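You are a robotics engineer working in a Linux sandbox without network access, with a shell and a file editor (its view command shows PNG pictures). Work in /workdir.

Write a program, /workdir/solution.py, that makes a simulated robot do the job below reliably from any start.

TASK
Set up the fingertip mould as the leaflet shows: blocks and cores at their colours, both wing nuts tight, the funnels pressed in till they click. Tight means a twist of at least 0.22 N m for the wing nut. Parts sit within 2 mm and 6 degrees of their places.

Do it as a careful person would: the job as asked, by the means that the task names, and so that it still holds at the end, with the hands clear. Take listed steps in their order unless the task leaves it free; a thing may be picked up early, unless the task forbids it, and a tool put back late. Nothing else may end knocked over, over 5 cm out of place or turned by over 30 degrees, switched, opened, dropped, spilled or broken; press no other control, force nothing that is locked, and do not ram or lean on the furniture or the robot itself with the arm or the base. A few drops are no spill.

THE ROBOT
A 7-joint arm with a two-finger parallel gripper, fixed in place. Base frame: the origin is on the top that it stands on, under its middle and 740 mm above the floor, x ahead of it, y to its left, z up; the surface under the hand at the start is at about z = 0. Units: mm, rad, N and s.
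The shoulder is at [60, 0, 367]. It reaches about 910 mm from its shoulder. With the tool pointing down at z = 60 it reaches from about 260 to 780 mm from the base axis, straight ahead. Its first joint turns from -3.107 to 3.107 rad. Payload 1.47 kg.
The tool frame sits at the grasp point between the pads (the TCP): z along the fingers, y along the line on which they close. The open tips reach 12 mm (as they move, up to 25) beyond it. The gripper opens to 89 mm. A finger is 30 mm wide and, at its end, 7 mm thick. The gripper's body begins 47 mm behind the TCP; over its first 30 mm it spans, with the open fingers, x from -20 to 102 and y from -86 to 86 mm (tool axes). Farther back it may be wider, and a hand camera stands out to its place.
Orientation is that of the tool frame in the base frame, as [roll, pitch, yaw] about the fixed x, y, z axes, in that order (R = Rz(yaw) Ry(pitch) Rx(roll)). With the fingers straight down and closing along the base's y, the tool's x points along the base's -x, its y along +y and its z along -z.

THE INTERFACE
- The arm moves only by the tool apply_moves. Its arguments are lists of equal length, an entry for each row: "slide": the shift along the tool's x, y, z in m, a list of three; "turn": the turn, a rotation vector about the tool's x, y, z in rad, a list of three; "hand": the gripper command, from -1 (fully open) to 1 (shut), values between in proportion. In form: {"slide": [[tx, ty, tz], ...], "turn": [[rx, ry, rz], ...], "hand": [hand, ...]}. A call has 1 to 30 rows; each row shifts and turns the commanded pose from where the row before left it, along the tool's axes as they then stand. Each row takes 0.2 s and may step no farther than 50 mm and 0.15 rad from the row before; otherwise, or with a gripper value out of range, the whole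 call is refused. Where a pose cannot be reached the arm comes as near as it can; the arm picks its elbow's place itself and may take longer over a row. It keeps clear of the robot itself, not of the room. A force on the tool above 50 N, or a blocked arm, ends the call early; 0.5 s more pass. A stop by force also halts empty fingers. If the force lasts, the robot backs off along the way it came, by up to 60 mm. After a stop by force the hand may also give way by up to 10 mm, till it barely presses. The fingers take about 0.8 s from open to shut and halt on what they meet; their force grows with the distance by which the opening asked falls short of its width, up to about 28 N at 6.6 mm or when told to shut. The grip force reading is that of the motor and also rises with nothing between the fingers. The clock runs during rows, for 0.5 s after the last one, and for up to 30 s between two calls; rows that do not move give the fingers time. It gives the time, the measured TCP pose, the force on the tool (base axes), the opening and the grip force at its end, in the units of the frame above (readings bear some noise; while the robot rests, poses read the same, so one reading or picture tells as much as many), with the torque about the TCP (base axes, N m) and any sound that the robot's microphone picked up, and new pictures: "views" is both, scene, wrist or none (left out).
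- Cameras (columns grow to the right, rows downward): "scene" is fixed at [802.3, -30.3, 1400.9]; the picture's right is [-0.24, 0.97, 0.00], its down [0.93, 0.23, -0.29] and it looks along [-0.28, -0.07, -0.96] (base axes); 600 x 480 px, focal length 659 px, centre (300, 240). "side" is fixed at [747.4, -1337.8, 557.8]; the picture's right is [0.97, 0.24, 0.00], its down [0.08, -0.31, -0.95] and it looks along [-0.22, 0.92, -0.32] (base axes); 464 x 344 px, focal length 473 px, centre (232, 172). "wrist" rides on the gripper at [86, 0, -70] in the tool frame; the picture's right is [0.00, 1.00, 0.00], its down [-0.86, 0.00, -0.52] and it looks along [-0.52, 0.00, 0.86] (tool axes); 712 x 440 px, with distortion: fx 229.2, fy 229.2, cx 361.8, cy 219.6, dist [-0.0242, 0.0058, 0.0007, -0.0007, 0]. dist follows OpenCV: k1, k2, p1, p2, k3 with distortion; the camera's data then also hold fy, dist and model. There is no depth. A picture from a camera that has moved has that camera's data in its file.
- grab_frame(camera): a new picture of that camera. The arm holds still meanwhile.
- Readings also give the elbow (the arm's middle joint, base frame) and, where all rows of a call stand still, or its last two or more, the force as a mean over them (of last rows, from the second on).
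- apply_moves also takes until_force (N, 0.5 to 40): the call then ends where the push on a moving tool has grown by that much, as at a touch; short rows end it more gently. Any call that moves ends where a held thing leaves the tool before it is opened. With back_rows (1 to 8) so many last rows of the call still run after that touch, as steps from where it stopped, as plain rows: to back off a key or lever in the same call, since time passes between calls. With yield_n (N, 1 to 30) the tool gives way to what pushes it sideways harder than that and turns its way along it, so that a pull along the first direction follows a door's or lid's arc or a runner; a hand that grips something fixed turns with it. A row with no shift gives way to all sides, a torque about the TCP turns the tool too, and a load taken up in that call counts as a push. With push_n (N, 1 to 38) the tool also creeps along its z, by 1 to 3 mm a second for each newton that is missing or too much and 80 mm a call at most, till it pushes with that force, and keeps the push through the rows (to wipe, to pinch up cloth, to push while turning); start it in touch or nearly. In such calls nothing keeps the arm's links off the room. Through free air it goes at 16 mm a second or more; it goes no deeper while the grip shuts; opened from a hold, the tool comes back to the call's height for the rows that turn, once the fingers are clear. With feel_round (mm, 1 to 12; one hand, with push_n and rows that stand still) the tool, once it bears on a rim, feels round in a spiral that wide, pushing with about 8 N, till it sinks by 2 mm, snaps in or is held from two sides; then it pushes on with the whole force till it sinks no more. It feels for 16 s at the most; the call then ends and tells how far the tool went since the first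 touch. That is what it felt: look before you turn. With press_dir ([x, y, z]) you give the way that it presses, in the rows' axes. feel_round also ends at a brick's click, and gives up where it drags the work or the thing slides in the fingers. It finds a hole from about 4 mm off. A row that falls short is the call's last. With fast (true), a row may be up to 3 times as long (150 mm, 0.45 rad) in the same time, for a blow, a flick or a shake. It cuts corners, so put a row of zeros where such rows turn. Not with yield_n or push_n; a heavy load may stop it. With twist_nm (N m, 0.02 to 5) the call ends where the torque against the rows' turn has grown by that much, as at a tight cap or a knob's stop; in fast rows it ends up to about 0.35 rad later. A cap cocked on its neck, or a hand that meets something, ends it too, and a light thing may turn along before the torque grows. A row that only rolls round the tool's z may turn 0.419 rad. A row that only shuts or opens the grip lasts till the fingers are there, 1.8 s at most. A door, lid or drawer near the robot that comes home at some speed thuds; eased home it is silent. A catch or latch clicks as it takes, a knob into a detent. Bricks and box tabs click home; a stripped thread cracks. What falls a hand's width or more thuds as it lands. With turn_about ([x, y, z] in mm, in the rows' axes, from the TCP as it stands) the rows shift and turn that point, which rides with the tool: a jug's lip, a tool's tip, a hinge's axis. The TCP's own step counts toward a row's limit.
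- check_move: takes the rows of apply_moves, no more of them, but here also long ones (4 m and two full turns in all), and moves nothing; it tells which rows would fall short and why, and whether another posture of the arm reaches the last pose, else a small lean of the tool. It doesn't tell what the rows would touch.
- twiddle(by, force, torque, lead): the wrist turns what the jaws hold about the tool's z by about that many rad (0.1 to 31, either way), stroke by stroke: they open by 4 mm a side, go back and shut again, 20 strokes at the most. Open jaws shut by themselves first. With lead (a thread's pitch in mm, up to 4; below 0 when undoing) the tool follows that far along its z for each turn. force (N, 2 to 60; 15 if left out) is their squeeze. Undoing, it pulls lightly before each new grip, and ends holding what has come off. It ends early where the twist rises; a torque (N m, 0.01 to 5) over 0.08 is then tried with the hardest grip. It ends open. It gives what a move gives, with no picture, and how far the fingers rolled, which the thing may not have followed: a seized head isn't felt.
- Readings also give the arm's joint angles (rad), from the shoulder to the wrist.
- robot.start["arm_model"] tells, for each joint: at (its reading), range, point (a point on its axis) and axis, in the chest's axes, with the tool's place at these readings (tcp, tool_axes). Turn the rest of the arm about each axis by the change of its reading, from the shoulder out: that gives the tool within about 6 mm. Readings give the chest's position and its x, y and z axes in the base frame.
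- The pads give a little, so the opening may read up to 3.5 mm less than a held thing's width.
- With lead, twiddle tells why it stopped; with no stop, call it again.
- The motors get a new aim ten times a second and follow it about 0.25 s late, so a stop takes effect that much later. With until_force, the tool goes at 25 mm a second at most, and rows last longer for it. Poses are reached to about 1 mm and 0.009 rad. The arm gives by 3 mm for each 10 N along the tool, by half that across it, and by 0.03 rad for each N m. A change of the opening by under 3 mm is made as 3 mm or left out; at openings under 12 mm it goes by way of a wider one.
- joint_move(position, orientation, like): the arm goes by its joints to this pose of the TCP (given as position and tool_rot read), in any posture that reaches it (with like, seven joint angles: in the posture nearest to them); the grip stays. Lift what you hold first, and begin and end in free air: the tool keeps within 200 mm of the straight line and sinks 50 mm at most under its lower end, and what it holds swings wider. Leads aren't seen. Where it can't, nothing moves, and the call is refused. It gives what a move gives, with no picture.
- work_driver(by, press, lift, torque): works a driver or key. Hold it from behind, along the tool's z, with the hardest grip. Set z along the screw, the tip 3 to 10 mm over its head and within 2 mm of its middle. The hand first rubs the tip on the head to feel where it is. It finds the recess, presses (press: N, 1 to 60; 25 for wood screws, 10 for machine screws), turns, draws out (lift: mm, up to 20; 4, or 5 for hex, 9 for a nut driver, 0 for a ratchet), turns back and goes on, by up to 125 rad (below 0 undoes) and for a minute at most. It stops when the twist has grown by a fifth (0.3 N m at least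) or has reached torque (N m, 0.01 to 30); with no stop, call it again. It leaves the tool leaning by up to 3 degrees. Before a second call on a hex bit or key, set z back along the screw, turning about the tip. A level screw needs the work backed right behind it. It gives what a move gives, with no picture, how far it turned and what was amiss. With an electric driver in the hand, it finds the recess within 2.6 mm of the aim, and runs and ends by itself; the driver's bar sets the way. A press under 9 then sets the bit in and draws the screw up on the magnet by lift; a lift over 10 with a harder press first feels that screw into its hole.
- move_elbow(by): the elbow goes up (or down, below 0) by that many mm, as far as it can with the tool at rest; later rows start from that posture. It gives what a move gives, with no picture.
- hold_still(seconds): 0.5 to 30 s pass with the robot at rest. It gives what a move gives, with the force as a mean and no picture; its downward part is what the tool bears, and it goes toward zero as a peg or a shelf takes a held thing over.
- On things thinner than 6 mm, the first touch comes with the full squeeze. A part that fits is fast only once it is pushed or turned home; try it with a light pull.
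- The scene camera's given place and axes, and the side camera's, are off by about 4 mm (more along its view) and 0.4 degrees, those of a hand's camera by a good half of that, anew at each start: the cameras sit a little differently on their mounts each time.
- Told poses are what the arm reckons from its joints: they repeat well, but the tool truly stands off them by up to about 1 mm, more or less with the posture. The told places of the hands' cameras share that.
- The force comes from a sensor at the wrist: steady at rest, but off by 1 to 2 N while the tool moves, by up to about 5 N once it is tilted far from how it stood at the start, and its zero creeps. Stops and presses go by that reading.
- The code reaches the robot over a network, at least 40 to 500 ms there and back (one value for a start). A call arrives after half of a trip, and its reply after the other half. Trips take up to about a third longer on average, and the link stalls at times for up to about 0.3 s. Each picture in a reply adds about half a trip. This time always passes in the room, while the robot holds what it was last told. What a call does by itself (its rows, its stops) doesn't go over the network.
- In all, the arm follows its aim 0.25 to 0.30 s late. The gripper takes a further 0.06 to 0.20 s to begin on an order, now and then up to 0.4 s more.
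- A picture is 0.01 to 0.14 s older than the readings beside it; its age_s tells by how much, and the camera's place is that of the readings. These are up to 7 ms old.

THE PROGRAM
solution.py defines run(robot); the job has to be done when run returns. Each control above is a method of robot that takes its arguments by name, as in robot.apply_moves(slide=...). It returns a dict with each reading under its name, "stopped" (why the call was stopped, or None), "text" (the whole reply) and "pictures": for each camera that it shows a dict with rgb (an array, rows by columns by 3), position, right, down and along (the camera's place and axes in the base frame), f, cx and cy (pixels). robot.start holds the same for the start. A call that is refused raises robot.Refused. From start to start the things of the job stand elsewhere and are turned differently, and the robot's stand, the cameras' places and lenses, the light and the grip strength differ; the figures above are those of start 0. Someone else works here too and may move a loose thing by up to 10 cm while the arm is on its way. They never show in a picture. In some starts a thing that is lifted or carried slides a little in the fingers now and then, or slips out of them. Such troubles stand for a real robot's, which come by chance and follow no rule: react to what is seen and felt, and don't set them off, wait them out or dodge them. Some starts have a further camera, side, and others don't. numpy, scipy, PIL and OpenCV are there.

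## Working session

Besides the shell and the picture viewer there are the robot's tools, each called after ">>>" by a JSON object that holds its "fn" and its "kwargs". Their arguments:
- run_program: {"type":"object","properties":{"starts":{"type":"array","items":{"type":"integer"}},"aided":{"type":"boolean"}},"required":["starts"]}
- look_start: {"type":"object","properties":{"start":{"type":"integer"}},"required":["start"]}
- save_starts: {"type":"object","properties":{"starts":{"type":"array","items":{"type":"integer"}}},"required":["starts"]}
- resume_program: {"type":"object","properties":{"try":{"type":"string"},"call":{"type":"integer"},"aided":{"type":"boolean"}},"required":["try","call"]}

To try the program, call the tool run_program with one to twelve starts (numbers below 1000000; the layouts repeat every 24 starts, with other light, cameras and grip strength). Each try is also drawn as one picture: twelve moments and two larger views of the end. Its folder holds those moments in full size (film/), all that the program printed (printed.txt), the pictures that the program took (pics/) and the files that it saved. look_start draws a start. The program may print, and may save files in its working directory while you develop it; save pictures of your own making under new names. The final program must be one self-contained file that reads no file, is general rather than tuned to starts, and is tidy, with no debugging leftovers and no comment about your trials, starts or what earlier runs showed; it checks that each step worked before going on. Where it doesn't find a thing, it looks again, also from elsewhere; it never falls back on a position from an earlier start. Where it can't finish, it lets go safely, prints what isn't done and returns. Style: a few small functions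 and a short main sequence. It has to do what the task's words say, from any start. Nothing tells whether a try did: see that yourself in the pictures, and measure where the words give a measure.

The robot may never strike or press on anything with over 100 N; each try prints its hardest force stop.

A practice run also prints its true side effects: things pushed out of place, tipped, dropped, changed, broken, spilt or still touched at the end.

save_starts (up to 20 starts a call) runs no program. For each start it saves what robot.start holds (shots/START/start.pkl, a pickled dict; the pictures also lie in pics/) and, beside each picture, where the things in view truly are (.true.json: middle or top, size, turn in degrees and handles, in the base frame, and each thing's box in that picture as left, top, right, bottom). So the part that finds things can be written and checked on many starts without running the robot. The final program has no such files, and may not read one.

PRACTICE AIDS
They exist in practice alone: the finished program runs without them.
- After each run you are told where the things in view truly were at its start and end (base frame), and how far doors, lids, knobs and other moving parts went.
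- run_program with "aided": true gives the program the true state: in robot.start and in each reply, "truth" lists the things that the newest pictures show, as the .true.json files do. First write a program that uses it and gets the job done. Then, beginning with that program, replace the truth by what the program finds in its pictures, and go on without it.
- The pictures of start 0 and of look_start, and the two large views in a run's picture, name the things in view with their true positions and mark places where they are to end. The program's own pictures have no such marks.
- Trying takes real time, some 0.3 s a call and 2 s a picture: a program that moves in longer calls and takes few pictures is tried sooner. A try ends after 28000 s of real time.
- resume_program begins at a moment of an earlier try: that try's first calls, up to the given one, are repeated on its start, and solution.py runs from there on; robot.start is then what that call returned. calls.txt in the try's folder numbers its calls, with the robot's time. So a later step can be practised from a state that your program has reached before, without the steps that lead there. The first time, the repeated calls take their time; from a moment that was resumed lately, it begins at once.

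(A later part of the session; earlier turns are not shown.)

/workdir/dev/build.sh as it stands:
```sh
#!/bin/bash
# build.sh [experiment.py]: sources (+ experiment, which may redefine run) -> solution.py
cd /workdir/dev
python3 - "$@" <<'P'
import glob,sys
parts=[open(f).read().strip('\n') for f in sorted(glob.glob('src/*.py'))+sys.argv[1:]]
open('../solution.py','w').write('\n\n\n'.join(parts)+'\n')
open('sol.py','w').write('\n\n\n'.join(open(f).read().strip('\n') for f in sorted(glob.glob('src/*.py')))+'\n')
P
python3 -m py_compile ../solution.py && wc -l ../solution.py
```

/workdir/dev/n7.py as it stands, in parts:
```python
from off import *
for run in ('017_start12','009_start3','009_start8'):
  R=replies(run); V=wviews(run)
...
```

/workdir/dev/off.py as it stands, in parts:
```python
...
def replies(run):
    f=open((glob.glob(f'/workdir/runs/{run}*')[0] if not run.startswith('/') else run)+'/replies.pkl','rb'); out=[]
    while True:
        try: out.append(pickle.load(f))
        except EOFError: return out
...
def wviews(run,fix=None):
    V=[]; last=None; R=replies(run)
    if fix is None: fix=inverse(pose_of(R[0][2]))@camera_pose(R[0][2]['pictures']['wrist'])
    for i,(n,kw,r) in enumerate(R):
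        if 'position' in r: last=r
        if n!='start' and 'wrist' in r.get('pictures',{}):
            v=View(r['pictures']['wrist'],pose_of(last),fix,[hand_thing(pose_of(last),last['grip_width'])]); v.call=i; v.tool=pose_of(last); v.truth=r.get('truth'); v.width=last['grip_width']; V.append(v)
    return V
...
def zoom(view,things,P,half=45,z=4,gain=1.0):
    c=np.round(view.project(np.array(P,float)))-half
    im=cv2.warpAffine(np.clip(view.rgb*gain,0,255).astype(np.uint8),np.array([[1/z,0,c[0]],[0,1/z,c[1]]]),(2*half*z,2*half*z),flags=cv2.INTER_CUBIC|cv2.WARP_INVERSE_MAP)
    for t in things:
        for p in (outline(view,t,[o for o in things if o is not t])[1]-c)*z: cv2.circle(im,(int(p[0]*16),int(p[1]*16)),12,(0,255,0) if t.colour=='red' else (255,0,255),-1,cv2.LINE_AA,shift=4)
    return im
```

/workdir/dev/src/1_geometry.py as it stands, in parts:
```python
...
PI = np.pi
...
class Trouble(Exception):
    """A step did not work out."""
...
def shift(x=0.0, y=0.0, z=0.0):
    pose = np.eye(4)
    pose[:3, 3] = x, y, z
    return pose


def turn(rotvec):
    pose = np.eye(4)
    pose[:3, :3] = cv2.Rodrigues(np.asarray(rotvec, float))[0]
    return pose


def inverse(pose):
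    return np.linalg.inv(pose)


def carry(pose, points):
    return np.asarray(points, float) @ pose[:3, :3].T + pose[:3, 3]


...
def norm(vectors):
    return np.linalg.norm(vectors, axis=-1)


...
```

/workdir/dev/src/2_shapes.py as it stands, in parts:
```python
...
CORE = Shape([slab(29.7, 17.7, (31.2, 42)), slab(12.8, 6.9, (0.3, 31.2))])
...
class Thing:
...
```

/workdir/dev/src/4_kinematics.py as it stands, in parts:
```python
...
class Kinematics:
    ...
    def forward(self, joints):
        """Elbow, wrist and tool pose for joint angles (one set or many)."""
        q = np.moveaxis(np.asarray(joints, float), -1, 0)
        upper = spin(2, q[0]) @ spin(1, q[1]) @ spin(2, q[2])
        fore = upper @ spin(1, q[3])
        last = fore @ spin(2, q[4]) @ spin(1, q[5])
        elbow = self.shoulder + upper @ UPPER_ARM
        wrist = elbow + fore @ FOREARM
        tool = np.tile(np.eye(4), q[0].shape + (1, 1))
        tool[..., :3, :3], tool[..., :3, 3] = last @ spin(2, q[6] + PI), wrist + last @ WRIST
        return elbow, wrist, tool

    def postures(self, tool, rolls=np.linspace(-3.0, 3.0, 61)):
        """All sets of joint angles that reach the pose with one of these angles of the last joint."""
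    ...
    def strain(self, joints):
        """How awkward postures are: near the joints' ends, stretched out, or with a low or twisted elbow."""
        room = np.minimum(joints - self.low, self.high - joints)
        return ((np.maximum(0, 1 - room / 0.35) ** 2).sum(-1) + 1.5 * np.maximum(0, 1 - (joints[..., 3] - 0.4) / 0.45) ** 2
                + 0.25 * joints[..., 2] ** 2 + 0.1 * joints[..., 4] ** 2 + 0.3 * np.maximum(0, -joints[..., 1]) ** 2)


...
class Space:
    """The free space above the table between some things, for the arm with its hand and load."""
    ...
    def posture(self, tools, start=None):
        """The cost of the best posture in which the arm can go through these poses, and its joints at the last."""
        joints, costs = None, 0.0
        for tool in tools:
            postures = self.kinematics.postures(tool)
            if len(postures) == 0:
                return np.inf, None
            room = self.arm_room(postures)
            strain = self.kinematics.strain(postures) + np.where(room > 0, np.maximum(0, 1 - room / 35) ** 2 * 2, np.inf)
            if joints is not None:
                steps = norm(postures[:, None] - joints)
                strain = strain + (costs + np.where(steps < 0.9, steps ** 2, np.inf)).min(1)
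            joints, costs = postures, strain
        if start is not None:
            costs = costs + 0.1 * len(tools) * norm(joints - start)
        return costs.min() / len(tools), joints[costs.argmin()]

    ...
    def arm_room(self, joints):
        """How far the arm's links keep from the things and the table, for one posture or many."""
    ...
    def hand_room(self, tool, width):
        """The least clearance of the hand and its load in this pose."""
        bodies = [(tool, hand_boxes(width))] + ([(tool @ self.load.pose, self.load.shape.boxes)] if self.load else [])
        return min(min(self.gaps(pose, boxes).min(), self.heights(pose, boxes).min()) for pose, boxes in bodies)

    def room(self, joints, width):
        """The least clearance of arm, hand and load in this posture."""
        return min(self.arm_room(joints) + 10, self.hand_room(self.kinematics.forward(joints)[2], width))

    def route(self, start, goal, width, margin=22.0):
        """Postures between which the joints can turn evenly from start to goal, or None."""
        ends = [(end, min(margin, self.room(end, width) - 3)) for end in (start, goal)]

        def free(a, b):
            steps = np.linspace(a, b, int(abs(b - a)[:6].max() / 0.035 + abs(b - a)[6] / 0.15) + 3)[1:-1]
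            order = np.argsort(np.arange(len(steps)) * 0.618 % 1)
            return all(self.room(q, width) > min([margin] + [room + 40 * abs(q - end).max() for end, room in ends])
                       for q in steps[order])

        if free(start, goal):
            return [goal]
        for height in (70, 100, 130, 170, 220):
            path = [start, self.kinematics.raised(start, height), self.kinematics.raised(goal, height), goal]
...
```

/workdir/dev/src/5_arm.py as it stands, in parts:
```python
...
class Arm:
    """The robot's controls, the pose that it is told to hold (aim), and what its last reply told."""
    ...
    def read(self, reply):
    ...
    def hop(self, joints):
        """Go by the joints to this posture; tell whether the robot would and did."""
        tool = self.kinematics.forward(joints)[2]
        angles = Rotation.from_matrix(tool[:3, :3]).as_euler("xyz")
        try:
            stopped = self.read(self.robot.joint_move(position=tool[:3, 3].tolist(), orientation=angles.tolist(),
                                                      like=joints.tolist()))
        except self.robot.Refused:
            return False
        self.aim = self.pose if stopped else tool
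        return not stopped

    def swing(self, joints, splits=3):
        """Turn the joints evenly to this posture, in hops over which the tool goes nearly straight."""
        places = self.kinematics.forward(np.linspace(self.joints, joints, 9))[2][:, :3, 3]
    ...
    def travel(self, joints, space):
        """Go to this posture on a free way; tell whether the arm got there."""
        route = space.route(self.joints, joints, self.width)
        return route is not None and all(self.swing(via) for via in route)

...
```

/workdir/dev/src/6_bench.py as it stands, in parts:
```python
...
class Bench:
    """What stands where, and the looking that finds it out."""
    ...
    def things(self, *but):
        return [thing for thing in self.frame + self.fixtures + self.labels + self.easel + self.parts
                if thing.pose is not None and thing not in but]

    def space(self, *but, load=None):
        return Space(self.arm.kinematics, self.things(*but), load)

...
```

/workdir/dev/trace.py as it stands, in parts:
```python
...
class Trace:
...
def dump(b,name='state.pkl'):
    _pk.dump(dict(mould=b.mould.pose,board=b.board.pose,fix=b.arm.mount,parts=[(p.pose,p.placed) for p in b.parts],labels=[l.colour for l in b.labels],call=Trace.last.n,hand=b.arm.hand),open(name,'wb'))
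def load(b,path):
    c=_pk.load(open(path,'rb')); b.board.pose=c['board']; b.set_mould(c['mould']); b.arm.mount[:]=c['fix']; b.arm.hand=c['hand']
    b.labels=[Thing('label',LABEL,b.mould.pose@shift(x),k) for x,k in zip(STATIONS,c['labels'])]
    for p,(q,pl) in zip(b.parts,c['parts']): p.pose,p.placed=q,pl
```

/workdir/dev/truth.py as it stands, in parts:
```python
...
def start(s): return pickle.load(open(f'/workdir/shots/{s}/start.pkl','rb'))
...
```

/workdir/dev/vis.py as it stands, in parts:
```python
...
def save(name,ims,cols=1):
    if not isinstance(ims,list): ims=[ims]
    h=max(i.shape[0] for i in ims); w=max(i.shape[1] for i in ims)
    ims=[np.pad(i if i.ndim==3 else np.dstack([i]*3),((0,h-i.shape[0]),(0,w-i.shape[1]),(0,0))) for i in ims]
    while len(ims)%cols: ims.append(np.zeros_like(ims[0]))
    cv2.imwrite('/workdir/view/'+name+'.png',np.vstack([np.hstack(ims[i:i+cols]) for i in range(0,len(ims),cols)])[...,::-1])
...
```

```bash
cd /workdir/dev; awk '/===== core plate/{f=1} f' ../runs/019_start9/calls.log | cut -c1-250 | grep -v "^[0-9]* apply n=1 d=\[0,0,0\] h=[-0-9.]* -> .*mean force" 
```

```text
  # ===== core plate
106 joint  -> [412.3,287.5,215.4] [-0.3,-0.5,-0.6] [0.08,-0.05,0.0] 59.8 
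108 joint  -> [425.0,265.8,215.0] [-0.2,-0.3,-0.4] [0.04,-0.04,0.0] 59.8 
  # locate core plate (array([425.05, 280.14,  16.  ]), 0)
  # fit blue core 0.82 [-0.55  0.33  0.  ] [ 0.07  0.08 -0.06]
  # plan core plate 1 cost 1.6 w54 open70.0 rel64.0 lean 8,7 tcp[-5.33  0.   13.82] 1.3s
111 joint  -> [424.8,293.7,85.2] [-0.7,-0.4,-0.1] [0.06,-0.11,0.02] 70.0 
  # fit core plate 0.97 [-0.06 -0.34  0.05] [ 0.02 -0.05 -0.09]
113 apply n=1 d=[0.3,0.0,20.0] h=-0.57 -> [425.1,290.4,65.3] [-0.6,-0.5,-0.3] [0.07,-0.08,0.01] 70.0 
114 apply until_force=6 n=5 d=[-0.0,-0.0,40.0] h=-0.57 -> [424.7,285.3,25.7] [-0.5,-0.1,-0.2] [0.02,-0.08,0.01] 70.0 
116 apply until_force=20 n=5 d=[5.9,-0.0,-44.6] h=1.0 -> [424.6,284.6,70.1] [-0.4,0.2,-2.9] [-0.01,-0.06,0.0] 53.7 
  # fit core plate 0.63 [ 0.14 -0.12 -0.21] [ 0.02 -0.18 -0.2 ]
  # fit core plate 0.68 [ 0.43 -0.11 -0.45] [-0.12 -0.34 -0.24]
118 joint  -> [423.9,284.1,99.8] [-0.3,-0.4,-2.6] [0.08,-0.04,0.01] 53.7 
119 joint  -> [309.4,85.6,116.8] [-0.6,-0.1,-3.0] [0.02,-0.08,0.01] 53.7 
  # fit core plate 0.8 [ 0.16  0.02 -0.14] [ 0.03 -0.14 -0.  ]
  # fit core plate 0.8 [ 0.17  0.03 -0.18] [ 0.11 -0.17  0.01]
  # fit mould 0.0 [0. 0. 0.] [0. 0. 0.]
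121 apply n=1 d=[-1.8,-0.0,12.0] h=1.0 -> [309.9,85.7,104.9] [-0.8,-0.1,-2.9] [0.03,-0.12,0.01] 53.7 
122 apply until_force=8.0 n=13 d=[-6.8,0.1,50.0] h=1.0 -> [309.8,85.7,57.7] [-0.9,-0.3,-2.7] [0.06,-0.15,0.06] 53.7 ["stopped in row 13: the force on the tool changed by as much as was asked; the commanded pose now lies on the row's line, as far alon
124 apply n=5 d=[0.0,0.0,-60.0] h=-0.44 -> [309.8,93.8,116.8] [-0.7,0.1,-0.4] [-0.02,-0.1,0.01] 63.9 
  # fit core plate 0.74 [ 0.35  0.11 -0.25] [-0.1  -0.04  0.06]
  # ===== red core
126 joint  -> [309.6,92.8,129.9] [-0.8,-0.5,0.3] [0.08,-0.11,0.01] 63.9 
127 joint  -> [286.5,308.7,120.9] [-0.8,0.2,-0.3] [-0.02,-0.1,0.01] 63.9 
129 joint  -> [254.8,249.4,121.5] [-0.4,0.3,-0.3] [-0.04,-0.05,0.0] 63.9 
  # locate red core (array([287.63, 268.86,  19.32]), 1)
  # fit blue core 0.76 [0.5  0.46 0.01] [ 0.05 -0.45 -0.92]
  # plan red core 2 cost 1.0 w30 open46.0 rel40.0 lean 1,0 tcp[ 0.    0.   57.13] 3.9s
132 joint  -> [288.1,269.9,115.4] [-0.7,-0.2,-0.1] [0.02,-0.11,0.0] 45.9 
  # fit red core 0.93 [ 0.53 -0.36  0.04] [ 0.01 -0.36 -0.45]
134 apply n=1 d=[-0.5,-1.0,18.2] h=-0.03 t=[-0.01,-0.0,0.01] -> [288.5,268.6,97.2] [-0.7,0.1,0.0] [-0.02,-0.1,0.0] 45.9 
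135 apply until_force=6 n=6 d=[-0.0,-0.0,40.0] h=-0.03 -> [288.2,268.9,57.2] [-0.5,-0.1,-0.3] [0.01,-0.06,0.0] 45.9 
137 apply until_force=20 n=5 d=[-0.0,-0.0,-45.0] h=1.0 -> [287.6,268.4,101.5] [-0.5,-0.1,-0.6] [0.02,-0.07,0.0] 29.9 
  # fit red core 0.79 [ 1.35 -0.03  0.31] [ 0.08  2.05 -0.06]
  # fit red core 0.79 [ 2.05 -0.04 -0.06] [ 0.13  2.9  -0.16]
139 joint  -> [287.6,268.5,169.7] [-0.6,0.1,-0.5] [-0.01,-0.08,-0.01] 29.9 
140 joint  -> [303.2,140.0,169.6] [-0.4,-0.1,-0.5] [0.02,-0.06,0.0] 29.9 
141 joint  -> [303.7,140.4,124.8] [-0.6,-0.1,-0.2] [0.01,-0.08,0.01] 29.9 
  # fit red core 0.73 [ 0.29 -0.01 -0.08] [ 0.03  0.55 -0.03]
  # fit red core 0.67 [-1.79  0.05  1.16] [-0.02 -2.94 -0.11]
  # fit core plate 0.87 [-0.47  0.35 -0.27] [0.01 0.01 0.03]
143 apply n=1 d=[1.0,0.3,12.3] h=1.0 t=[-0.0,-0.01,-0.0] -> [302.8,140.1,113.6] [-0.6,-0.1,-0.1] [0.02,-0.09,0.0] 29.9 
144 apply until_force=8.0 n=10 d=[1.8,-0.1,37.5] h=1.0 -> [303.1,140.5,109.3] [-1.1,-0.2,-0.1] [0.0,-0.12,0.0] 29.9 ["stopped in row 4: the force on the tool changed by as much as was asked; the commanded pose now lies on the row's line, as far along
145 apply push_n=12 feel_round=3 press_dir=[0.05,-0.0,1.0] n=3 d=[0,0,0] h=1.0 -> [300.4,139.2,79.2] [0.5,0.4,-0.4] [-0.02,-0.07,0.01] 29.9 ['mean force: [-0.52, -0.45, 6.45]', 'the tool went since the first touch: [-3.1, -1.3, -29.4]', 'stopped in r
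147 apply n=4 d=[0.0,-0.0,-60.0] h=0.1 -> [295.1,139.3,139.5] [-0.7,-0.2,-0.1] [0.02,-0.1,-0.01] 40.1 
  # fit red core 0.96 [ 0.6   0.33 -0.19] [-0.01  0.06  0.14]
  # ===== yellow core
149 joint  -> [425.2,439.2,120.8] [-0.4,0.3,0.1] [-0.05,-0.06,-0.01] 40.1 
151 joint  -> [367.3,406.6,121.1] [-0.6,-0.2,-0.2] [0.03,-0.08,0.0] 40.1 
  # locate yellow core (array([386.5 , 438.97,  21.15]), 0)
  # fit blue core 0.86 [-0.68 -0.92  0.26] [-0.04  0.06  0.71]
  # plan yellow core 2 cost 1.6 w30 open46.0 rel40.0 lean 0,0 tcp[ 0.    0.   57.13] 4.9s
154 joint  -> [386.3,439.6,116.8] [-0.7,-0.3,0.0] [0.03,-0.1,0.0] 45.9 
  # fit yellow core 0.95 [ 0.31  0.02 -0.18] [-0.11  0.05  0.1 ]
156 apply n=1 d=[0.3,-0.1,20.0] h=-0.03 -> [386.8,439.8,97.0] [-0.6,0.2,0.0] [-0.04,-0.08,0.01] 45.9 
157 apply until_force=6 n=6 d=[-0.0,0.0,40.0] h=-0.03 -> [386.8,439.0,57.0] [-0.5,0.2,0.2] [-0.02,-0.07,0.0] 45.9 
159 apply until_force=20 n=5 d=[-0.0,0.0,-45.0] h=1.0 -> [386.4,438.1,101.4] [-1.0,0.0,-0.1] [0.0,-0.13,0.0] 29.9 
  # fit yellow core 0.7 [ 0.56 -0.05  0.21] [ 0.08  0.77 -0.05]
  # fit yellow core 0.69 [-0.64 -0.08  0.99] [ 0.18 -1.09 -0.1 ]
161 joint  -> [303.0,80.0,125.4] [-0.9,0.1,0.0] [-0.01,-0.12,-0.01] 29.9 
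  # fit yellow core 0.77 [ 0.61 -0.01 -0.16] [ 0.04  1.68 -0.04]
  # fit yellow core 0.78 [ 1.62 -0.   -0.92] [ 0.05  2.44 -0.09]
  # fit core plate 0.89 [-0.5  -0.37 -0.12] [0.02 0.01 0.24]
163 apply n=1 d=[0.1,0.4,12.3] h=1.0 t=[-0.0,-0.03,-0.0] -> [303.1,80.2,113.2] [-0.4,-0.1,0.1] [0.01,-0.06,0.0] 29.9 
164 apply until_force=8.0 n=10 d=[1.5,-0.1,37.5] h=1.0 -> [303.5,80.0,112.0] [-0.5,0.0,0.0] [0.01,-0.08,0.0] 29.9 ["stopped in row 3: the force on the tool changed by as much as was asked; the commanded pose now lies on the row's line, as far along a
165 apply push_n=12 feel_round=3 press_dir=[0.04,-0.0,1.0] n=3 d=[0,0,0] h=1.0 -> [303.4,79.3,80.0] [5.5,1.2,-1.7] [0.08,-0.32,-0.02] 29.9 ['mean force: [-0.99, -0.1, 10.51]', 'the tool went since the first touch: [-0.3, -0.7, -31.9]']
166 apply until_force=20 n=5 d=[-0.4,-0.2,-45.0] h=1.0 -> [300.1,77.7,123.5] [-0.7,0.0,0.0] [0.0,-0.11,-0.01] 29.9 
  # fit yellow core 0.22 [-0.19  0.01 -0.19] [-0.01  0.22  0.  ]
  # fit yellow core 0.79 [ 0.4   0.02 -2.77] [-0.07  1.46  0.07]
  # fit yellow core 0.77 [ 0.14  0.01 -0.02] [-0.03  0.29  0.02]
  # fit yellow core 0.78 [ 0.28  0.01 -0.13] [-0.04  0.41  0.05]
169 joint  -> [409.8,162.2,130.9] [-0.5,0.0,-0.1] [0.0,-0.07,-0.03] 29.9 
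170 joint  -> [327.2,320.0,103.1] [-0.4,-0.2,-0.4] [0.0,0.03,-0.06] 29.9 
171 joint  -> [491.9,344.1,327.2] [-0.4,0.4,-0.1] [-0.06,0.13,-0.04] 29.9 
172 joint  -> [433.3,345.2,171.7] [-0.6,1.0,-0.6] [-0.02,0.11,-0.11] 29.9 ['the wrist leant on something, up to 84 N', 'hardest press of base, trunk or arm so far: 43 N', 'stops so far: 1, the hardest at 140 N', 'stopped: the force on the tool passed
173 joint  -> [430.4,348.1,166.6] [-0.3,0.4,-0.3] [-0.05,0.1,-0.04] 29.9 ['the wrist leant on something, up to 53 N', 'hardest press of base, trunk or arm so far: 46 N', 'stops so far: 2, the hardest at 140 N', 'stopped: the arm was blocked (hand on 
174 joint  -> [425.4,352.4,158.9] [-0.2,0.2,0.0] [-0.1,0.11,-0.02] 29.9 ['the wrist leant on something, up to 62 N', 'hardest press of base, trunk or arm so far: 49 N', 'stops so far: 3, the hardest at 140 N', 'stopped: the arm was blocked (hand on s
175 joint  -> [420.4,355.6,153.3] [-0.2,0.3,-0.1] [-0.08,0.1,-0.02] 29.9 ['the wrist leant on something, up to 58 N', 'hardest press of base, trunk or arm so far: 57 N', 'stops so far: 4, the hardest at 140 N', 'stopped: the arm was blocked (hand on 
```

View /workdir/runs/019_start9/film.png

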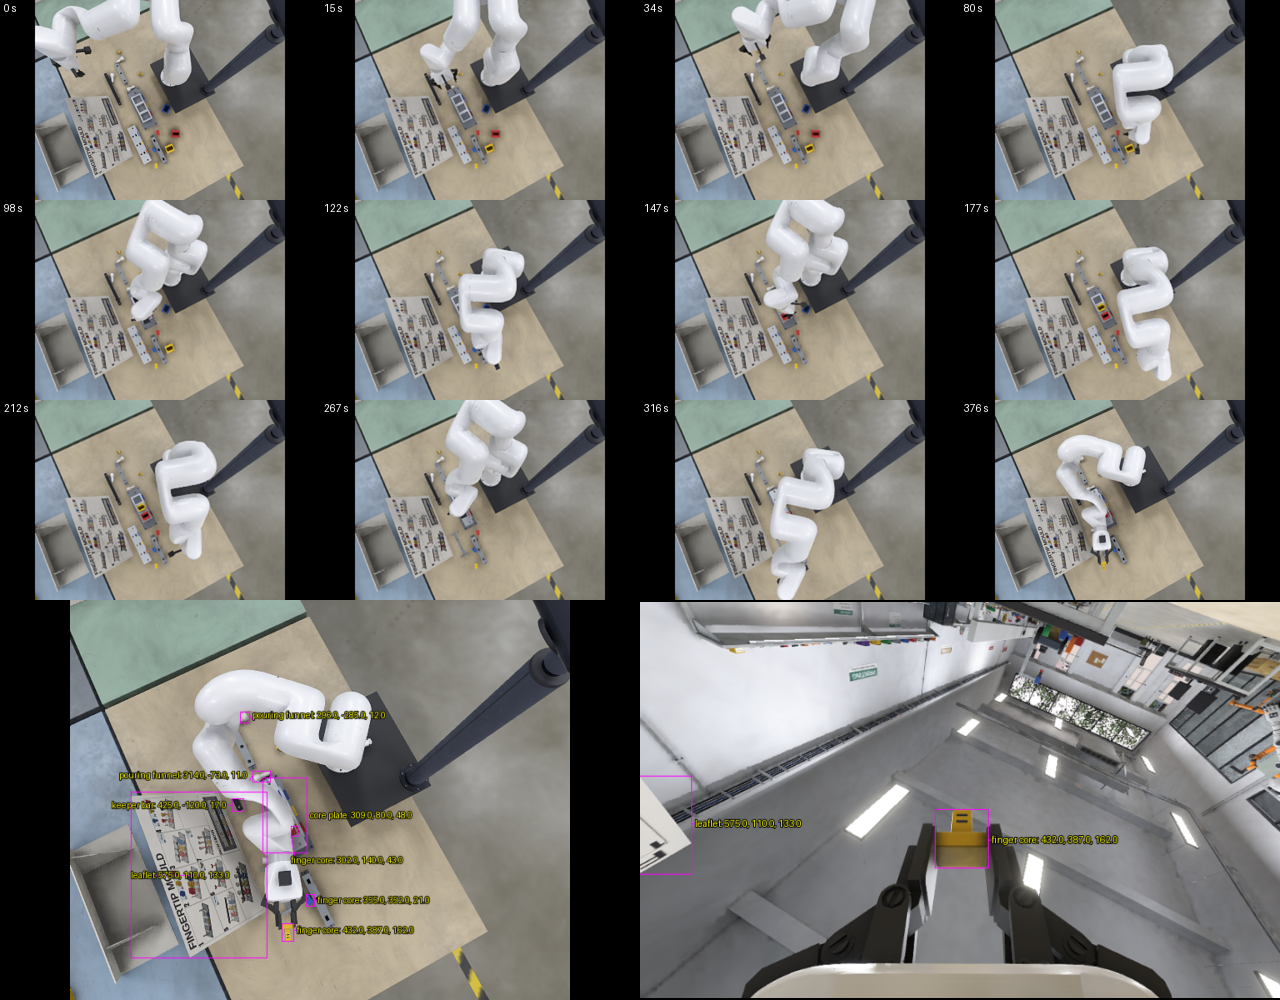

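```bash
cd /workdir/dev; cat >> off.py <<'E'
def fits(run):
    f=open(glob.glob(f'/workdir/runs/{run}*')[0]+'/fits.pkl','rb'); out=[]
    while True:
        try: out.append(pickle.load(f))
        except EOFError: return out
def state(run,name): return pickle.load(open(glob.glob(f'/workdir/runs/{run}*')[0]+f'/{name}.pkl','rb'))
E
cat > n8.py <<'E'
from off import *
run='019_start9'; c=state(run,'s4'); V={v.call:v for v in wviews(run,c['fix'])}; F=fits(run); ims=[]
for call,col in((138,'red'),(142,'red'),(160,'yellow'),(162,'yellow'),(167,'yellow')):
    v=V[call]; f=[x for x in F if x[0]==call and 'core' in x[1]][0]
    if call in(138,160): held=inverse(v.tool)@f[2]
    t=Thing('c',CORE,v.tool@held,col); ims.append(zoom(v,[t],t.middle,45,4,1.3))
v=V[148]; ims.append(zoom(v,[],carry(c['mould'],[-60,-7,55]),45,4,1.3))
vis.save('a',ims,3)
E
python3 n8.py; tail -n 14 ../runs/019_start8/calls.log | cut -c1-200
```

```text
199 apply n=1 d=[0,0,0] h=-0.03 -> [225.0,176.0,120.8] [0.6,0.3,0.2] [-0.04,0.09,-0.01] 46.1 ['mean force: [0.47, 0.12, 0.28]']
200 joint  -> [224.8,109.1,121.5] [0.3,0.1,0.1] [0.0,0.04,0.02] 46.1 
201 apply n=1 d=[0,0,0] h=-0.03 -> [225.0,109.0,121.5] [0.2,0.1,0.2] [0.0,0.04,0.01] 46.1 ['mean force: [0.18, 0.01, 0.19]']
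  # locate red core (array([206.34, 143.11,  21.15]), 0)
  # plan red core 2 cost 1.9 w30 open46.0 rel40.0 lean 0,0 tcp[ 0.    0.   57.13] 4.6s
202 apply n=1 d=[0,0,0] h=-0.03 -> [224.9,109.0,121.5] [0.3,0.1,0.3] [-0.01,0.04,0.01] 46.1 ['mean force: [0.21, 0.07, 0.23]']
203 joint  -> [225.3,109.3,169.8] [0.5,0.2,0.1] [-0.03,0.08,0.01] 46.1 
204 joint_move  REFUSED it found no way there; nothing moved [-0.52  1.17  1.59  2.87  1.7  -1.19 -1.1 ] from [-1.136, 0.382, 1.963, 2.717, 2.553, -0.667, 2.386]
205 joint  -> [221.9,104.4,155.2] [0.6,0.2,0.5] [-0.02,0.08,0.0] 46.1 
206 joint_move  REFUSED it found no way there; nothing moved [-0.52  1.17  1.59  2.87  1.7  -1.19 -1.1 ] from [-0.831, 0.757, 1.777, 2.793, 2.138, -0.913, 0.63]
207 joint_move  REFUSED it found no way there; nothing moved [-0.67  0.96  1.68  2.83  1.92 -1.05 -0.23] from [-0.831, 0.757, 1.777, 2.793, 2.138, -0.913, 0.63]
208 joint_move  REFUSED it found no way there; nothing moved [-0.75  0.86  1.73  2.81  2.03 -0.98  0.2 ] from [-0.831, 0.757, 1.777, 2.793, 2.138, -0.913, 0.63]
209 apply n=1 d=[0,0,0] h=-0.03 -> [221.8,104.4,155.2] [0.6,0.1,0.5] [-0.03,0.09,0.01] 46.1 ['mean force: [0.55, 0.15, 0.42]']
210 apply until_force=15 n=5 d=[0.0,0.0,-60.0] h=-0.03 -> [223.2,106.9,215.6] [0.7,0.1,0.1] [-0.01,0.1,0.0] 46.1 Traceback (most recent call last):
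  File "/workdir/dev/n8.py", line 4, in <module>
    v=V[call]; f=[x for x in F if x[0]==call and 'core' in x[1]][0]
      ~^^^^^^
KeyError: 138
```

View /workdir/view/a.png

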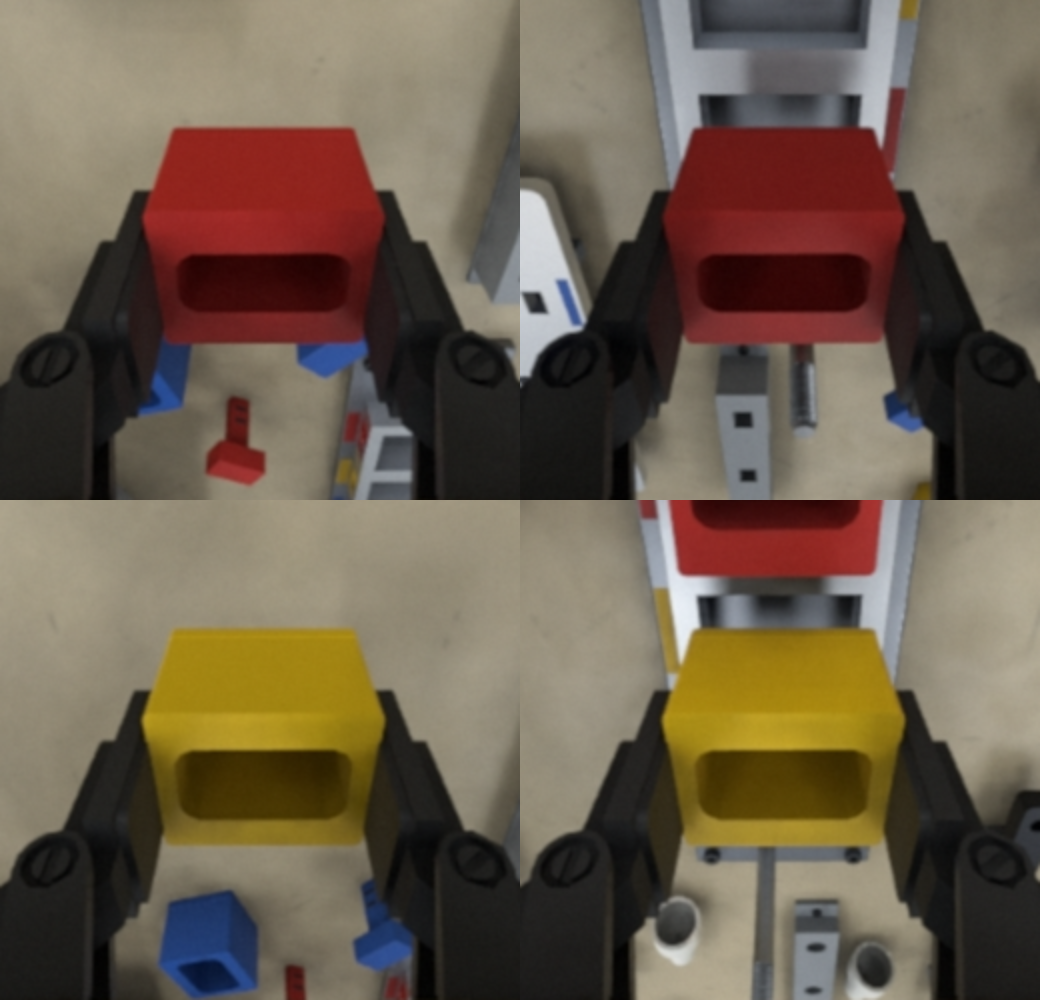

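```bash
cd /workdir/dev; python3 - <<'E'
s=open('off.py').read()
s=s.replace("        except EOFError: return out\ndef pose_of","""        except EOFError: break
    for l in open(f.name.replace('replies.pkl','calls.log')):
        if 'REFUSED' in l: out.insert(int(l.split()[0]),('refused',{},{}))
    return out
def pose_of""")
open('off.py','w').write(s)
E
python3 n8.py; grep -c REFUSED ../runs/019_start*/calls.log; grep REFUSED ../runs/019_start9/calls.log | cut -c1-200;  grep REFUSED ../runs/019_start8/calls.log | cut -c1-200 | head -12
```

```text
../runs/019_start8/calls.log:28
../runs/019_start9/calls.log:1
96 joint_move  REFUSED it found no way there; nothing moved [ 0.13 -0.1  -0.14  2.81 -0.14 -0.17  1.71] from [1.25, 0.342, 0.024, 2.443, -0.023, 0.356, 1.29]
123 joint_move  REFUSED it found no way there; nothing moved [-0.09 -0.41  1.08  3.    0.83  0.49  2.8 ] from [0.578, -0.115, -0.199, 2.913, -0.377, 0.419, 2.302]
125 joint_move  REFUSED it found no way there; nothing moved [-0.09 -0.41  1.08  3.    0.83  0.49  2.8 ] from [0.229, -0.264, 0.459, 2.957, 0.241, 0.454, 2.543]
127 joint_move  REFUSED it found no way there; nothing moved [-0.09 -0.41  1.08  3.    0.83  0.49  2.8 ] from [0.068, -0.337, 0.778, 2.979, 0.541, 0.469, 2.679]
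128 joint_move  REFUSED it found no way there; nothing moved [-0.01 -0.37  0.93  2.99  0.69  0.48  2.74] from [0.068, -0.337, 0.778, 2.979, 0.541, 0.469, 2.679]
138 joint_move  REFUSED it found no way there; nothing moved [-0.52  1.15  1.59  2.87  1.71 -1.17 -1.1 ] from [-0.079, 0.813, 1.714, 2.627, 1.323, -1.009, -0.949]
140 joint_move  REFUSED it found no way there; nothing moved [-0.52  1.15  1.59  2.87  1.71 -1.17 -1.1 ] from [-0.305, 0.922, 1.653, 2.751, 1.532, -1.031, -1.018]
141 joint_move  REFUSED it found no way there; nothing moved [-0.41  1.04  1.62  2.81  1.62 -1.1  -1.06] from [-0.305, 0.922, 1.653, 2.751, 1.532, -1.031, -1.018]
142 joint_move  REFUSED it found no way there; nothing moved [-0.36  0.98  1.64  2.78  1.58 -1.07 -1.04] from [-0.305, 0.922, 1.653, 2.751, 1.532, -1.031, -1.018]
152 joint_move  REFUSED it found no way there; nothing moved [-0.6   0.99  1.65  2.93  1.72 -1.   -1.1 ] from [-1.155, 0.377, 1.983, 2.719, 2.564, -0.661, 2.372]
154 joint_move  REFUSED it found no way there; nothing moved [-0.6   0.99  1.65  2.93  1.72 -1.   -1.1 ] from [-0.876, 0.677, 1.813, 2.826, 2.145, -0.826, 0.634]
155 joint_move  REFUSED it found no way there; nothing moved [-0.74  0.84  1.73  2.88  1.93 -0.91 -0.23] from [-0.876, 0.677, 1.813, 2.826, 2.145, -0.826, 0.634]
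156 joint_move  REFUSED it found no way there; nothing moved [-0.81  0.76  1.77  2.85  2.04 -0.87  0.2 ] from [-0.876, 0.677, 1.813, 2.826, 2.145, -0.826, 0.634]
```

View /workdir/view/a.png

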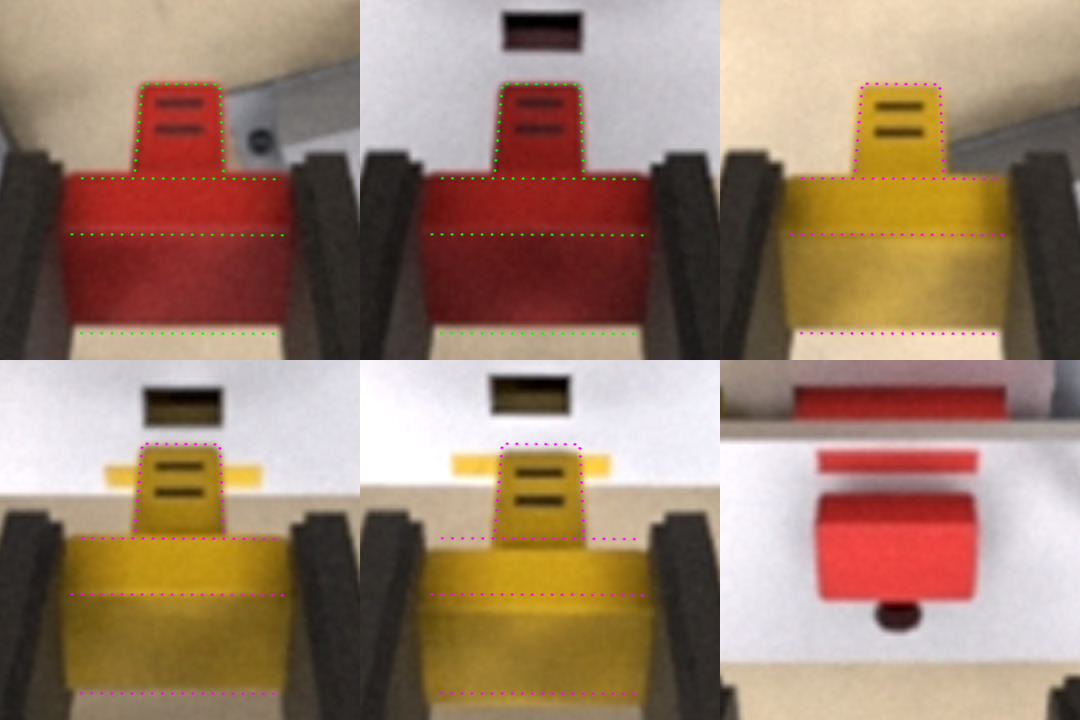

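```bash
cd /workdir/dev; python3 - <<'E'
s=open('src/5_arm.py').read()
s=s.replace('''        """Go by the joints to this posture; tell whether the robot would and did."""''','''        """Go by the joints to this posture; tell whether the robot would."""''')
s=s.replace("""        self.aim = self.pose if stopped else tool
        return not stopped
""","""        self.aim = self.pose if stopped else tool
        if stopped:
            raise Trouble(f"the arm was stopped on its way ({stopped})")
        return True
""")
open('src/5_arm.py','w').write(s)
s=open('src/4_kinematics.py').read()
s=s.replace("return costs.min() / len(tools), joints[costs.argmin()]","return costs.min() / len(tools), joints[costs.argmin()] if costs.min() < np.inf else None")
s=s.replace("""        ends = [(end, min(margin, self.room(end, width) - 3)) for end in (start, goal)]
""","""        ends = [(end, min(margin, self.room(end, width) - 3)) for end in (start, goal)]
        if ends[1][1] < -2:
            return None
""")
open('src/4_kinematics.py','w').write(s)
E
cat > e5.py <<'E'
def run(robot):
    robot=Trace(robot); a=Arm(robot); b=Bench(a); load(b,'/workdir/runs/019_start9/s0.pkl')
    K=a.kinematics; sp=Space(K,[t for t in b.things() if t.name!='stand']); full=b.space(); rg=np.random.default_rng(2); out=[]
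    def pose(r,az,z,yaw,tilt,tdir):
        return shift(60+r*np.cos(az),r*np.sin(az),z)@turn(Z*az)@turn(Z*tdir)@turn(Y*tilt)@turn(Z*yaw)@turn(Y*PI)
    for n in range(70):
        for _ in range(1000):
            az=rg.uniform(-1.3,-.6); z=rg.uniform(75,230); args=(az,z,rg.uniform(-PI,PI),abs(rg.normal())*.3,rg.uniform(-PI,PI))
            P=K.postures(pose(330,*args))
            if not len(P): continue
            P=P[K.strain(P)<2.0]
            if not len(P): continue
            q=P[rg.integers(len(P))]
            if full.room(q,89)>25: break
        if not a.travel(q,full): continue
        last=q
        for r in range(310,90,-15):
            P=K.postures(pose(r,*args),q[6]+np.linspace(-.2,.2,21))
            if not len(P): break
            q=P[norm(P-q).argmin()]
            t=K.forward(q)[2]
            if norm(q-last)>.6 or full.hand_room(t,89)<15 or sp.arm_room(q)<10: break
            if norm(K.forward(q)[1][:2]-[60,0])>290 and r>200: last=q; continue
            ok=a.hop(q); out.append((last,q,ok)); last=q
            if not ok: break
        _pk.dump(out,open('hops.pkl','wb'))
E
./build.sh trace.py e5.py
```

```text
1415 ../solution.py
```

>>> {"fn": "resume_program", "kwargs": {"try": "019_start9", "call": 20, "aided": true}}

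```text
start 9: the program ran to its end; ended at 965 s after 608 calls; force stops 0; side effects: none; picture: runs/020_start9/film.png
truly, at the start (base frame, mm): cavity block middle [191.0, 327.0, 18.0], turned -118.0 degrees; finger core middle [288.0, 269.0, 21.0], turned -107.0 degrees; cavity block middle [266.0, 388.0, 18.0], turned -95.0 degrees; finger core middle [386.0, 439.0, 21.0], turned -110.0 degrees; cavity block middle [171.0, 159.0, 18.0], turned -52.0 degrees; finger core middle [355.0, 352.0, 21.0], turned 105.0 degrees; core plate middle [425.0, 280.0, 16.0], turned -90.0 degrees; keeper bar middle [425.0, -120.0, 17.0], turned -90.0 degrees; wing nut middle [216.0, -133.0, 9.0], turned -46.0 degrees; wing nut middle [277.0, -342.0, 9.0], turned -11.0 degrees; pouring funnel middle [314.0, -73.0, 11.0], turned 90.0 degrees; pouring funnel middle [396.0, -193.0, 11.0], turned -8.0 degrees; pouring funnel middle [296.0, -285.0, 12.0], turned -80.0 degrees; leaflet middle [575.0, 110.0, 133.0], turned -93.0 degrees
truly, at the end (base frame, mm): cavity block middle [191.0, 327.0, 18.0], turned -118.0 degrees; finger core middle [288.0, 269.0, 21.0], turned -107.0 degrees; cavity block middle [266.0, 388.0, 18.0], turned -95.0 degrees; finger core middle [386.0, 439.0, 21.0], turned -110.0 degrees; cavity block middle [171.0, 159.0, 18.0], turned -52.0 degrees; finger core middle [355.0, 352.0, 21.0], turned 105.0 degrees; core plate middle [425.0, 280.0, 16.0], turned -90.0 degrees; keeper bar middle [425.0, -120.0, 17.0], turned -90.0 degrees; wing nut middle [216.0, -133.0, 9.0], turned -46.0 degrees; wing nut middle [277.0, -342.0, 9.0], turned -11.0 degrees; pouring funnel middle [314.0, -73.0, 11.0], turned 90.0 degrees; pouring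 funnel middle [396.0, -193.0, 11.0], turned -8.0 degrees; pouring funnel middle [296.0, -285.0, 12.0], turned -80.0 degrees; leaflet middle [575.0, 110.0, 133.0], turned -93.0 degrees
```

```bash
cd /workdir/dev; cat > n5.py <<'E'
from off import *
H=pickle.load(open('../runs/020_start9/hops.pkl','rb')); K=Kinematics(truth.start(9)); b=Bench(None)
from scipy.spatial import cKDTree
slabT=cKDTree(b.frame[0].cloud)
def feat(q):
    e,w,t=K.forward(q); fl=t[:3,3]-175*t[:3,2]; hd=t[:3,3]-247*t[:3,2]; r=lambda p: norm(p[:2]-[60,0])
    return [r(w),w[2],r(hd),hd[2],r(fl),r(t[:3,3]),r(carry(t,[103,0,-80])),slabT.query(w)[0],norm(w-K.shoulder),norm(hd-K.shoulder)]
print('rw zw rh zh rfl rtcp rcam slab |w| |h|')
np.set_printoptions(precision=2,suppress=True,linewidth=200)
for l,q,ok in H:
    if not ok: print(np.round(feat(q)).astype(int),q)
for q in ([-0.01,-0.37,0.93,2.99,0.69,0.48,2.74],[-0.36,0.98,1.64,2.78,1.58,-1.07,-1.04],[-0.75,0.86,1.73,2.81,2.03,-0.98,0.2],[-0.81,0.76,1.77,2.85,2.04,-0.87,0.2]): print(np.round(feat(np.array(q))).astype(int),q)
A=np.array([feat(q)+[q[3]] for l,q,ok in H if ok]); print(len(A)); print(np.percentile(A,[0,3,10],axis=0).round()); print(np.percentile(A[:,-1],[90,97,100]))
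print(A[np.argsort(A[:,0])[:14]].round(1))
E
python3 n5.py
```

```text
rw zw rh zh rfl rtcp rcam slab |w| |h|
[170 444 202 435 185 145 169 343 187 213] [-2.82  1.67  1.99  2.98 -0.97  1.85 -0.92]
[152 423 201 422 197 190  91 328 162 208] [ 1.67  1.25 -2.06  3.07  1.01  1.3   2.46]
[169 415 229 413 231 235 134 322 176 233] [-1.31 -0.71  0.83  3.02  0.85  0.82  2.74]
[223 321 261 324 262 265 203 252 227 264] [-2.29 -0.5   1.91  2.84  1.32  0.44  1.48]
[156 320 167 341 182 220 271 226 163 169] [ 0.97 -0.6  -1.7   3.06  1.39 -0.86 -0.06]
[131 418 201 418 202 205 190 317 141 208] [-0.79 -0.8  -0.45  3.14 -0.52  0.81  2.32]
[186 339 222 324 216 205 302 246 188 226] [-2.37  0.57  1.56  2.98 -1.4   0.79  0.54]
[154 345 210 352 212 220 131 252 155 210] [ 1.56  0.42 -1.89  3.09  0.98  0.35  2.18]
[228 324 202 333 194 175 111 262 232 205] [-1.7   0.56  1.29  2.83  1.98 -0.66  0.9 ]
[131 420 182 424 179 175 186 322 141 191] [ 1.71  1.34 -2.09  3.14  0.9   1.29  1.24]
[164 408 225 384 202 145 247 307 169 226] [-1.82 -0.71  0.85  3.04  0.62  1.09  0.36]
[145 468 194 472 192 190 108 370 177 220] [-1.8  -1.38  0.88  3.01  0.78  1.42  2.06]
[193 467 161 459 165 175 116 368 217 185] [-3.02  1.06  2.19  2.88  2.26 -1.11  0.5 ]
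[164 374 201 396 229 295 171 279 164 203] [ 1.79  0.41 -2.38  3.06  1.22  0.1   2.5 ]
[163 392 203 386 207 220 306 295 165 204] [ 1.09  1.89 -1.65  3.05  1.67  1.99 -0.4 ]
[138 391 205 401 213 235 298 290 140 208] [ 1.67  0.65 -2.49  3.14  0.63  0.52  0.58]
[177 420 237 404 213 160 167 327 185 240] [-1.63 -0.88  1.01  2.99  0.53  1.16 -2.34]
[220 340 145 336 148 160 233 249 222 148] [-2.25  0.17  1.26  2.86  3.03 -0.18  2.24]
[141 449 195 448 193 190 112 348 163 211] [-0.53 -1.24 -0.87  3.06 -0.83  1.3  -3.02]
[171 445 213 437 186 130 246 356 188 224] [-1.38 -1.38  1.09  2.98  0.6   1.57 -0.82]
[205 472 172 470 173 175 267 377 231 201] [-2.5  -1.05  0.99  2.83 -2.26 -1.21  1.3 ]
[133 445 208 430 198 190 277 344 154 217] [-0.95 -0.83 -0.12  3.09  0.32  1.03 -1.1 ]
[192 445 160 452 164 175 258 358 207 181] [-2.44  0.95  2.14  2.91  2.17 -1.18 -2.38]
[229 339 263 353 272 295 337 271 231 263] [-2.07 -0.93  1.69  2.83  1.49  0.75 -2.08]
[116 445 165 429 150 115 231 344 140 176] [ 1.07  1.48 -2.26  3.14  0.82  1.7  -0.96]
[242 471 181 472 180 175 189 392 263 209] [-2.7   0.6   2.27  2.72  2.61 -0.92 -0.64]
[184 374 249 374 249 248 146 276 184 249] [-0.01, -0.37, 0.93, 2.99, 0.69, 0.48, 2.74]
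[246 381 233 384 250 293 364 281 246 234] [-0.36, 0.98, 1.64, 2.78, 1.58, -1.07, -1.04]
[236 392 206 394 203 195 183 297 237 208] [-0.75, 0.86, 1.73, 2.81, 2.03, -0.98, 0.2]
[224 388 194 389 194 193 178 292 226 196] [-0.81, 0.76, 1.77, 2.85, 2.04, -0.87, 0.2]
342
[[125. 313. 120. 300. 127. 130.  80. 212. 140. 120.   2.]
 [143. 320. 174. 308. 171. 148. 104. 231. 152. 178.   3.]
 [169. 329. 197. 332. 194. 175. 137. 249. 176. 203.   3.]]
[3.02 3.1  3.14]
[[125.3 469.3 186.1 453.8 169.8 130.   97.9 368.7 161.7 205.4   3.1]
 [128.4 445.4 180.1 428.7 165.1 130.  245.9 344.4 150.5 190.3   3.1]
 [129.5 312.6 202.  324.3 210.8 235.  280.  211.7 140.4 206.4   3.1]
 [133.2 421.9 196.7 424.2 194.  190.  199.2 323.5 144.1 204.8   3.1]
 [133.4 409.9 184.5 411.  186.1 190.  282.5 308.9 140.1 189.6   3.1]
 [138.8 398.  212.7 408.4 226.2 265.  344.1 298.6 142.2 216.7   3.1]
 [139.1 329.  207.8 332.1 203.3 205.  155.4 228.7 144.  210.6   3.1]
 [139.8 469.3 201.1 453.8 184.8 145.  109.4 369.2 173.2 219.1   3. ]
 [141.4 314.9 216.8 324.3 225.6 250.  294.4 214.  150.5 220.8   3.1]
 [142.7 409.8 199.5 411.  201.1 205.  297.2 308.8 148.9 204.2   3.1]
 [142.9 397.  199.1 386.8 191.8 175.  233.6 296.7 146.  200.    3.1]
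 [144.5 445.3 194.9 428.7 180.  145.  260.9 344.4 164.3 204.4   3.1]
 [144.7 366.8 206.4 364.7 206.  205.  167.1 266.2 144.6 206.4   3.1]
 [146.1 418.  216.2 417.9 217.3 220.  202.9 317.6 154.7 222.1   3.1]]
```

```bash
cd /workdir/dev; cat > n5.py <<'E'
from off import *
H=pickle.load(open('../runs/020_start9/hops.pkl','rb'))+[(0,q,ok) for _,q,ok,*_ in pickle.load(open('../runs/016_start12/hops.pkl','rb')) if ok]
H+=[(0,np.array(q),False) for q in ([-0.01,-0.37,0.93,2.99,0.69,0.48,2.74],[-0.36,0.98,1.64,2.78,1.58,-1.07,-1.04],[-0.75,0.86,1.73,2.81,2.03,-0.98,0.2],[-0.81,0.76,1.77,2.85,2.04,-0.87,0.2])]
for run in ('019_start8','019_start9','017_start12'):
    H+=[(0,np.array(r['joint angles']),True) for n,kw,r in replies(run) if 'joint angles' in r]
im=np.full((420,900,3),255,np.uint8)
X_=lambda q3:int(450+q3*140); Y_=lambda q4:int((3.2-q4)*500)
for v in np.arange(-3,3.1,1): cv2.line(im,(X_(v),0),(X_(v),420),(220,220,220)); cv2.putText(im,str(v),(X_(v),415),0,.4,(0,0,0))
for v in np.arange(2.5,3.2,.1): cv2.line(im,(0,Y_(v)),(900,Y_(v)),(220,220,220)); cv2.putText(im,f'{v:.1f}',(0,Y_(v)),0,.4,(0,0,0))
for l,q,ok in H: cv2.circle(im,(X_(q[2]),Y_(q[3])),2 if ok else 4,(0,150,0) if ok else (255,0,0),-1)
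vis.save('a',im)
E
python3 n5.py
```

```text
(no output)
```

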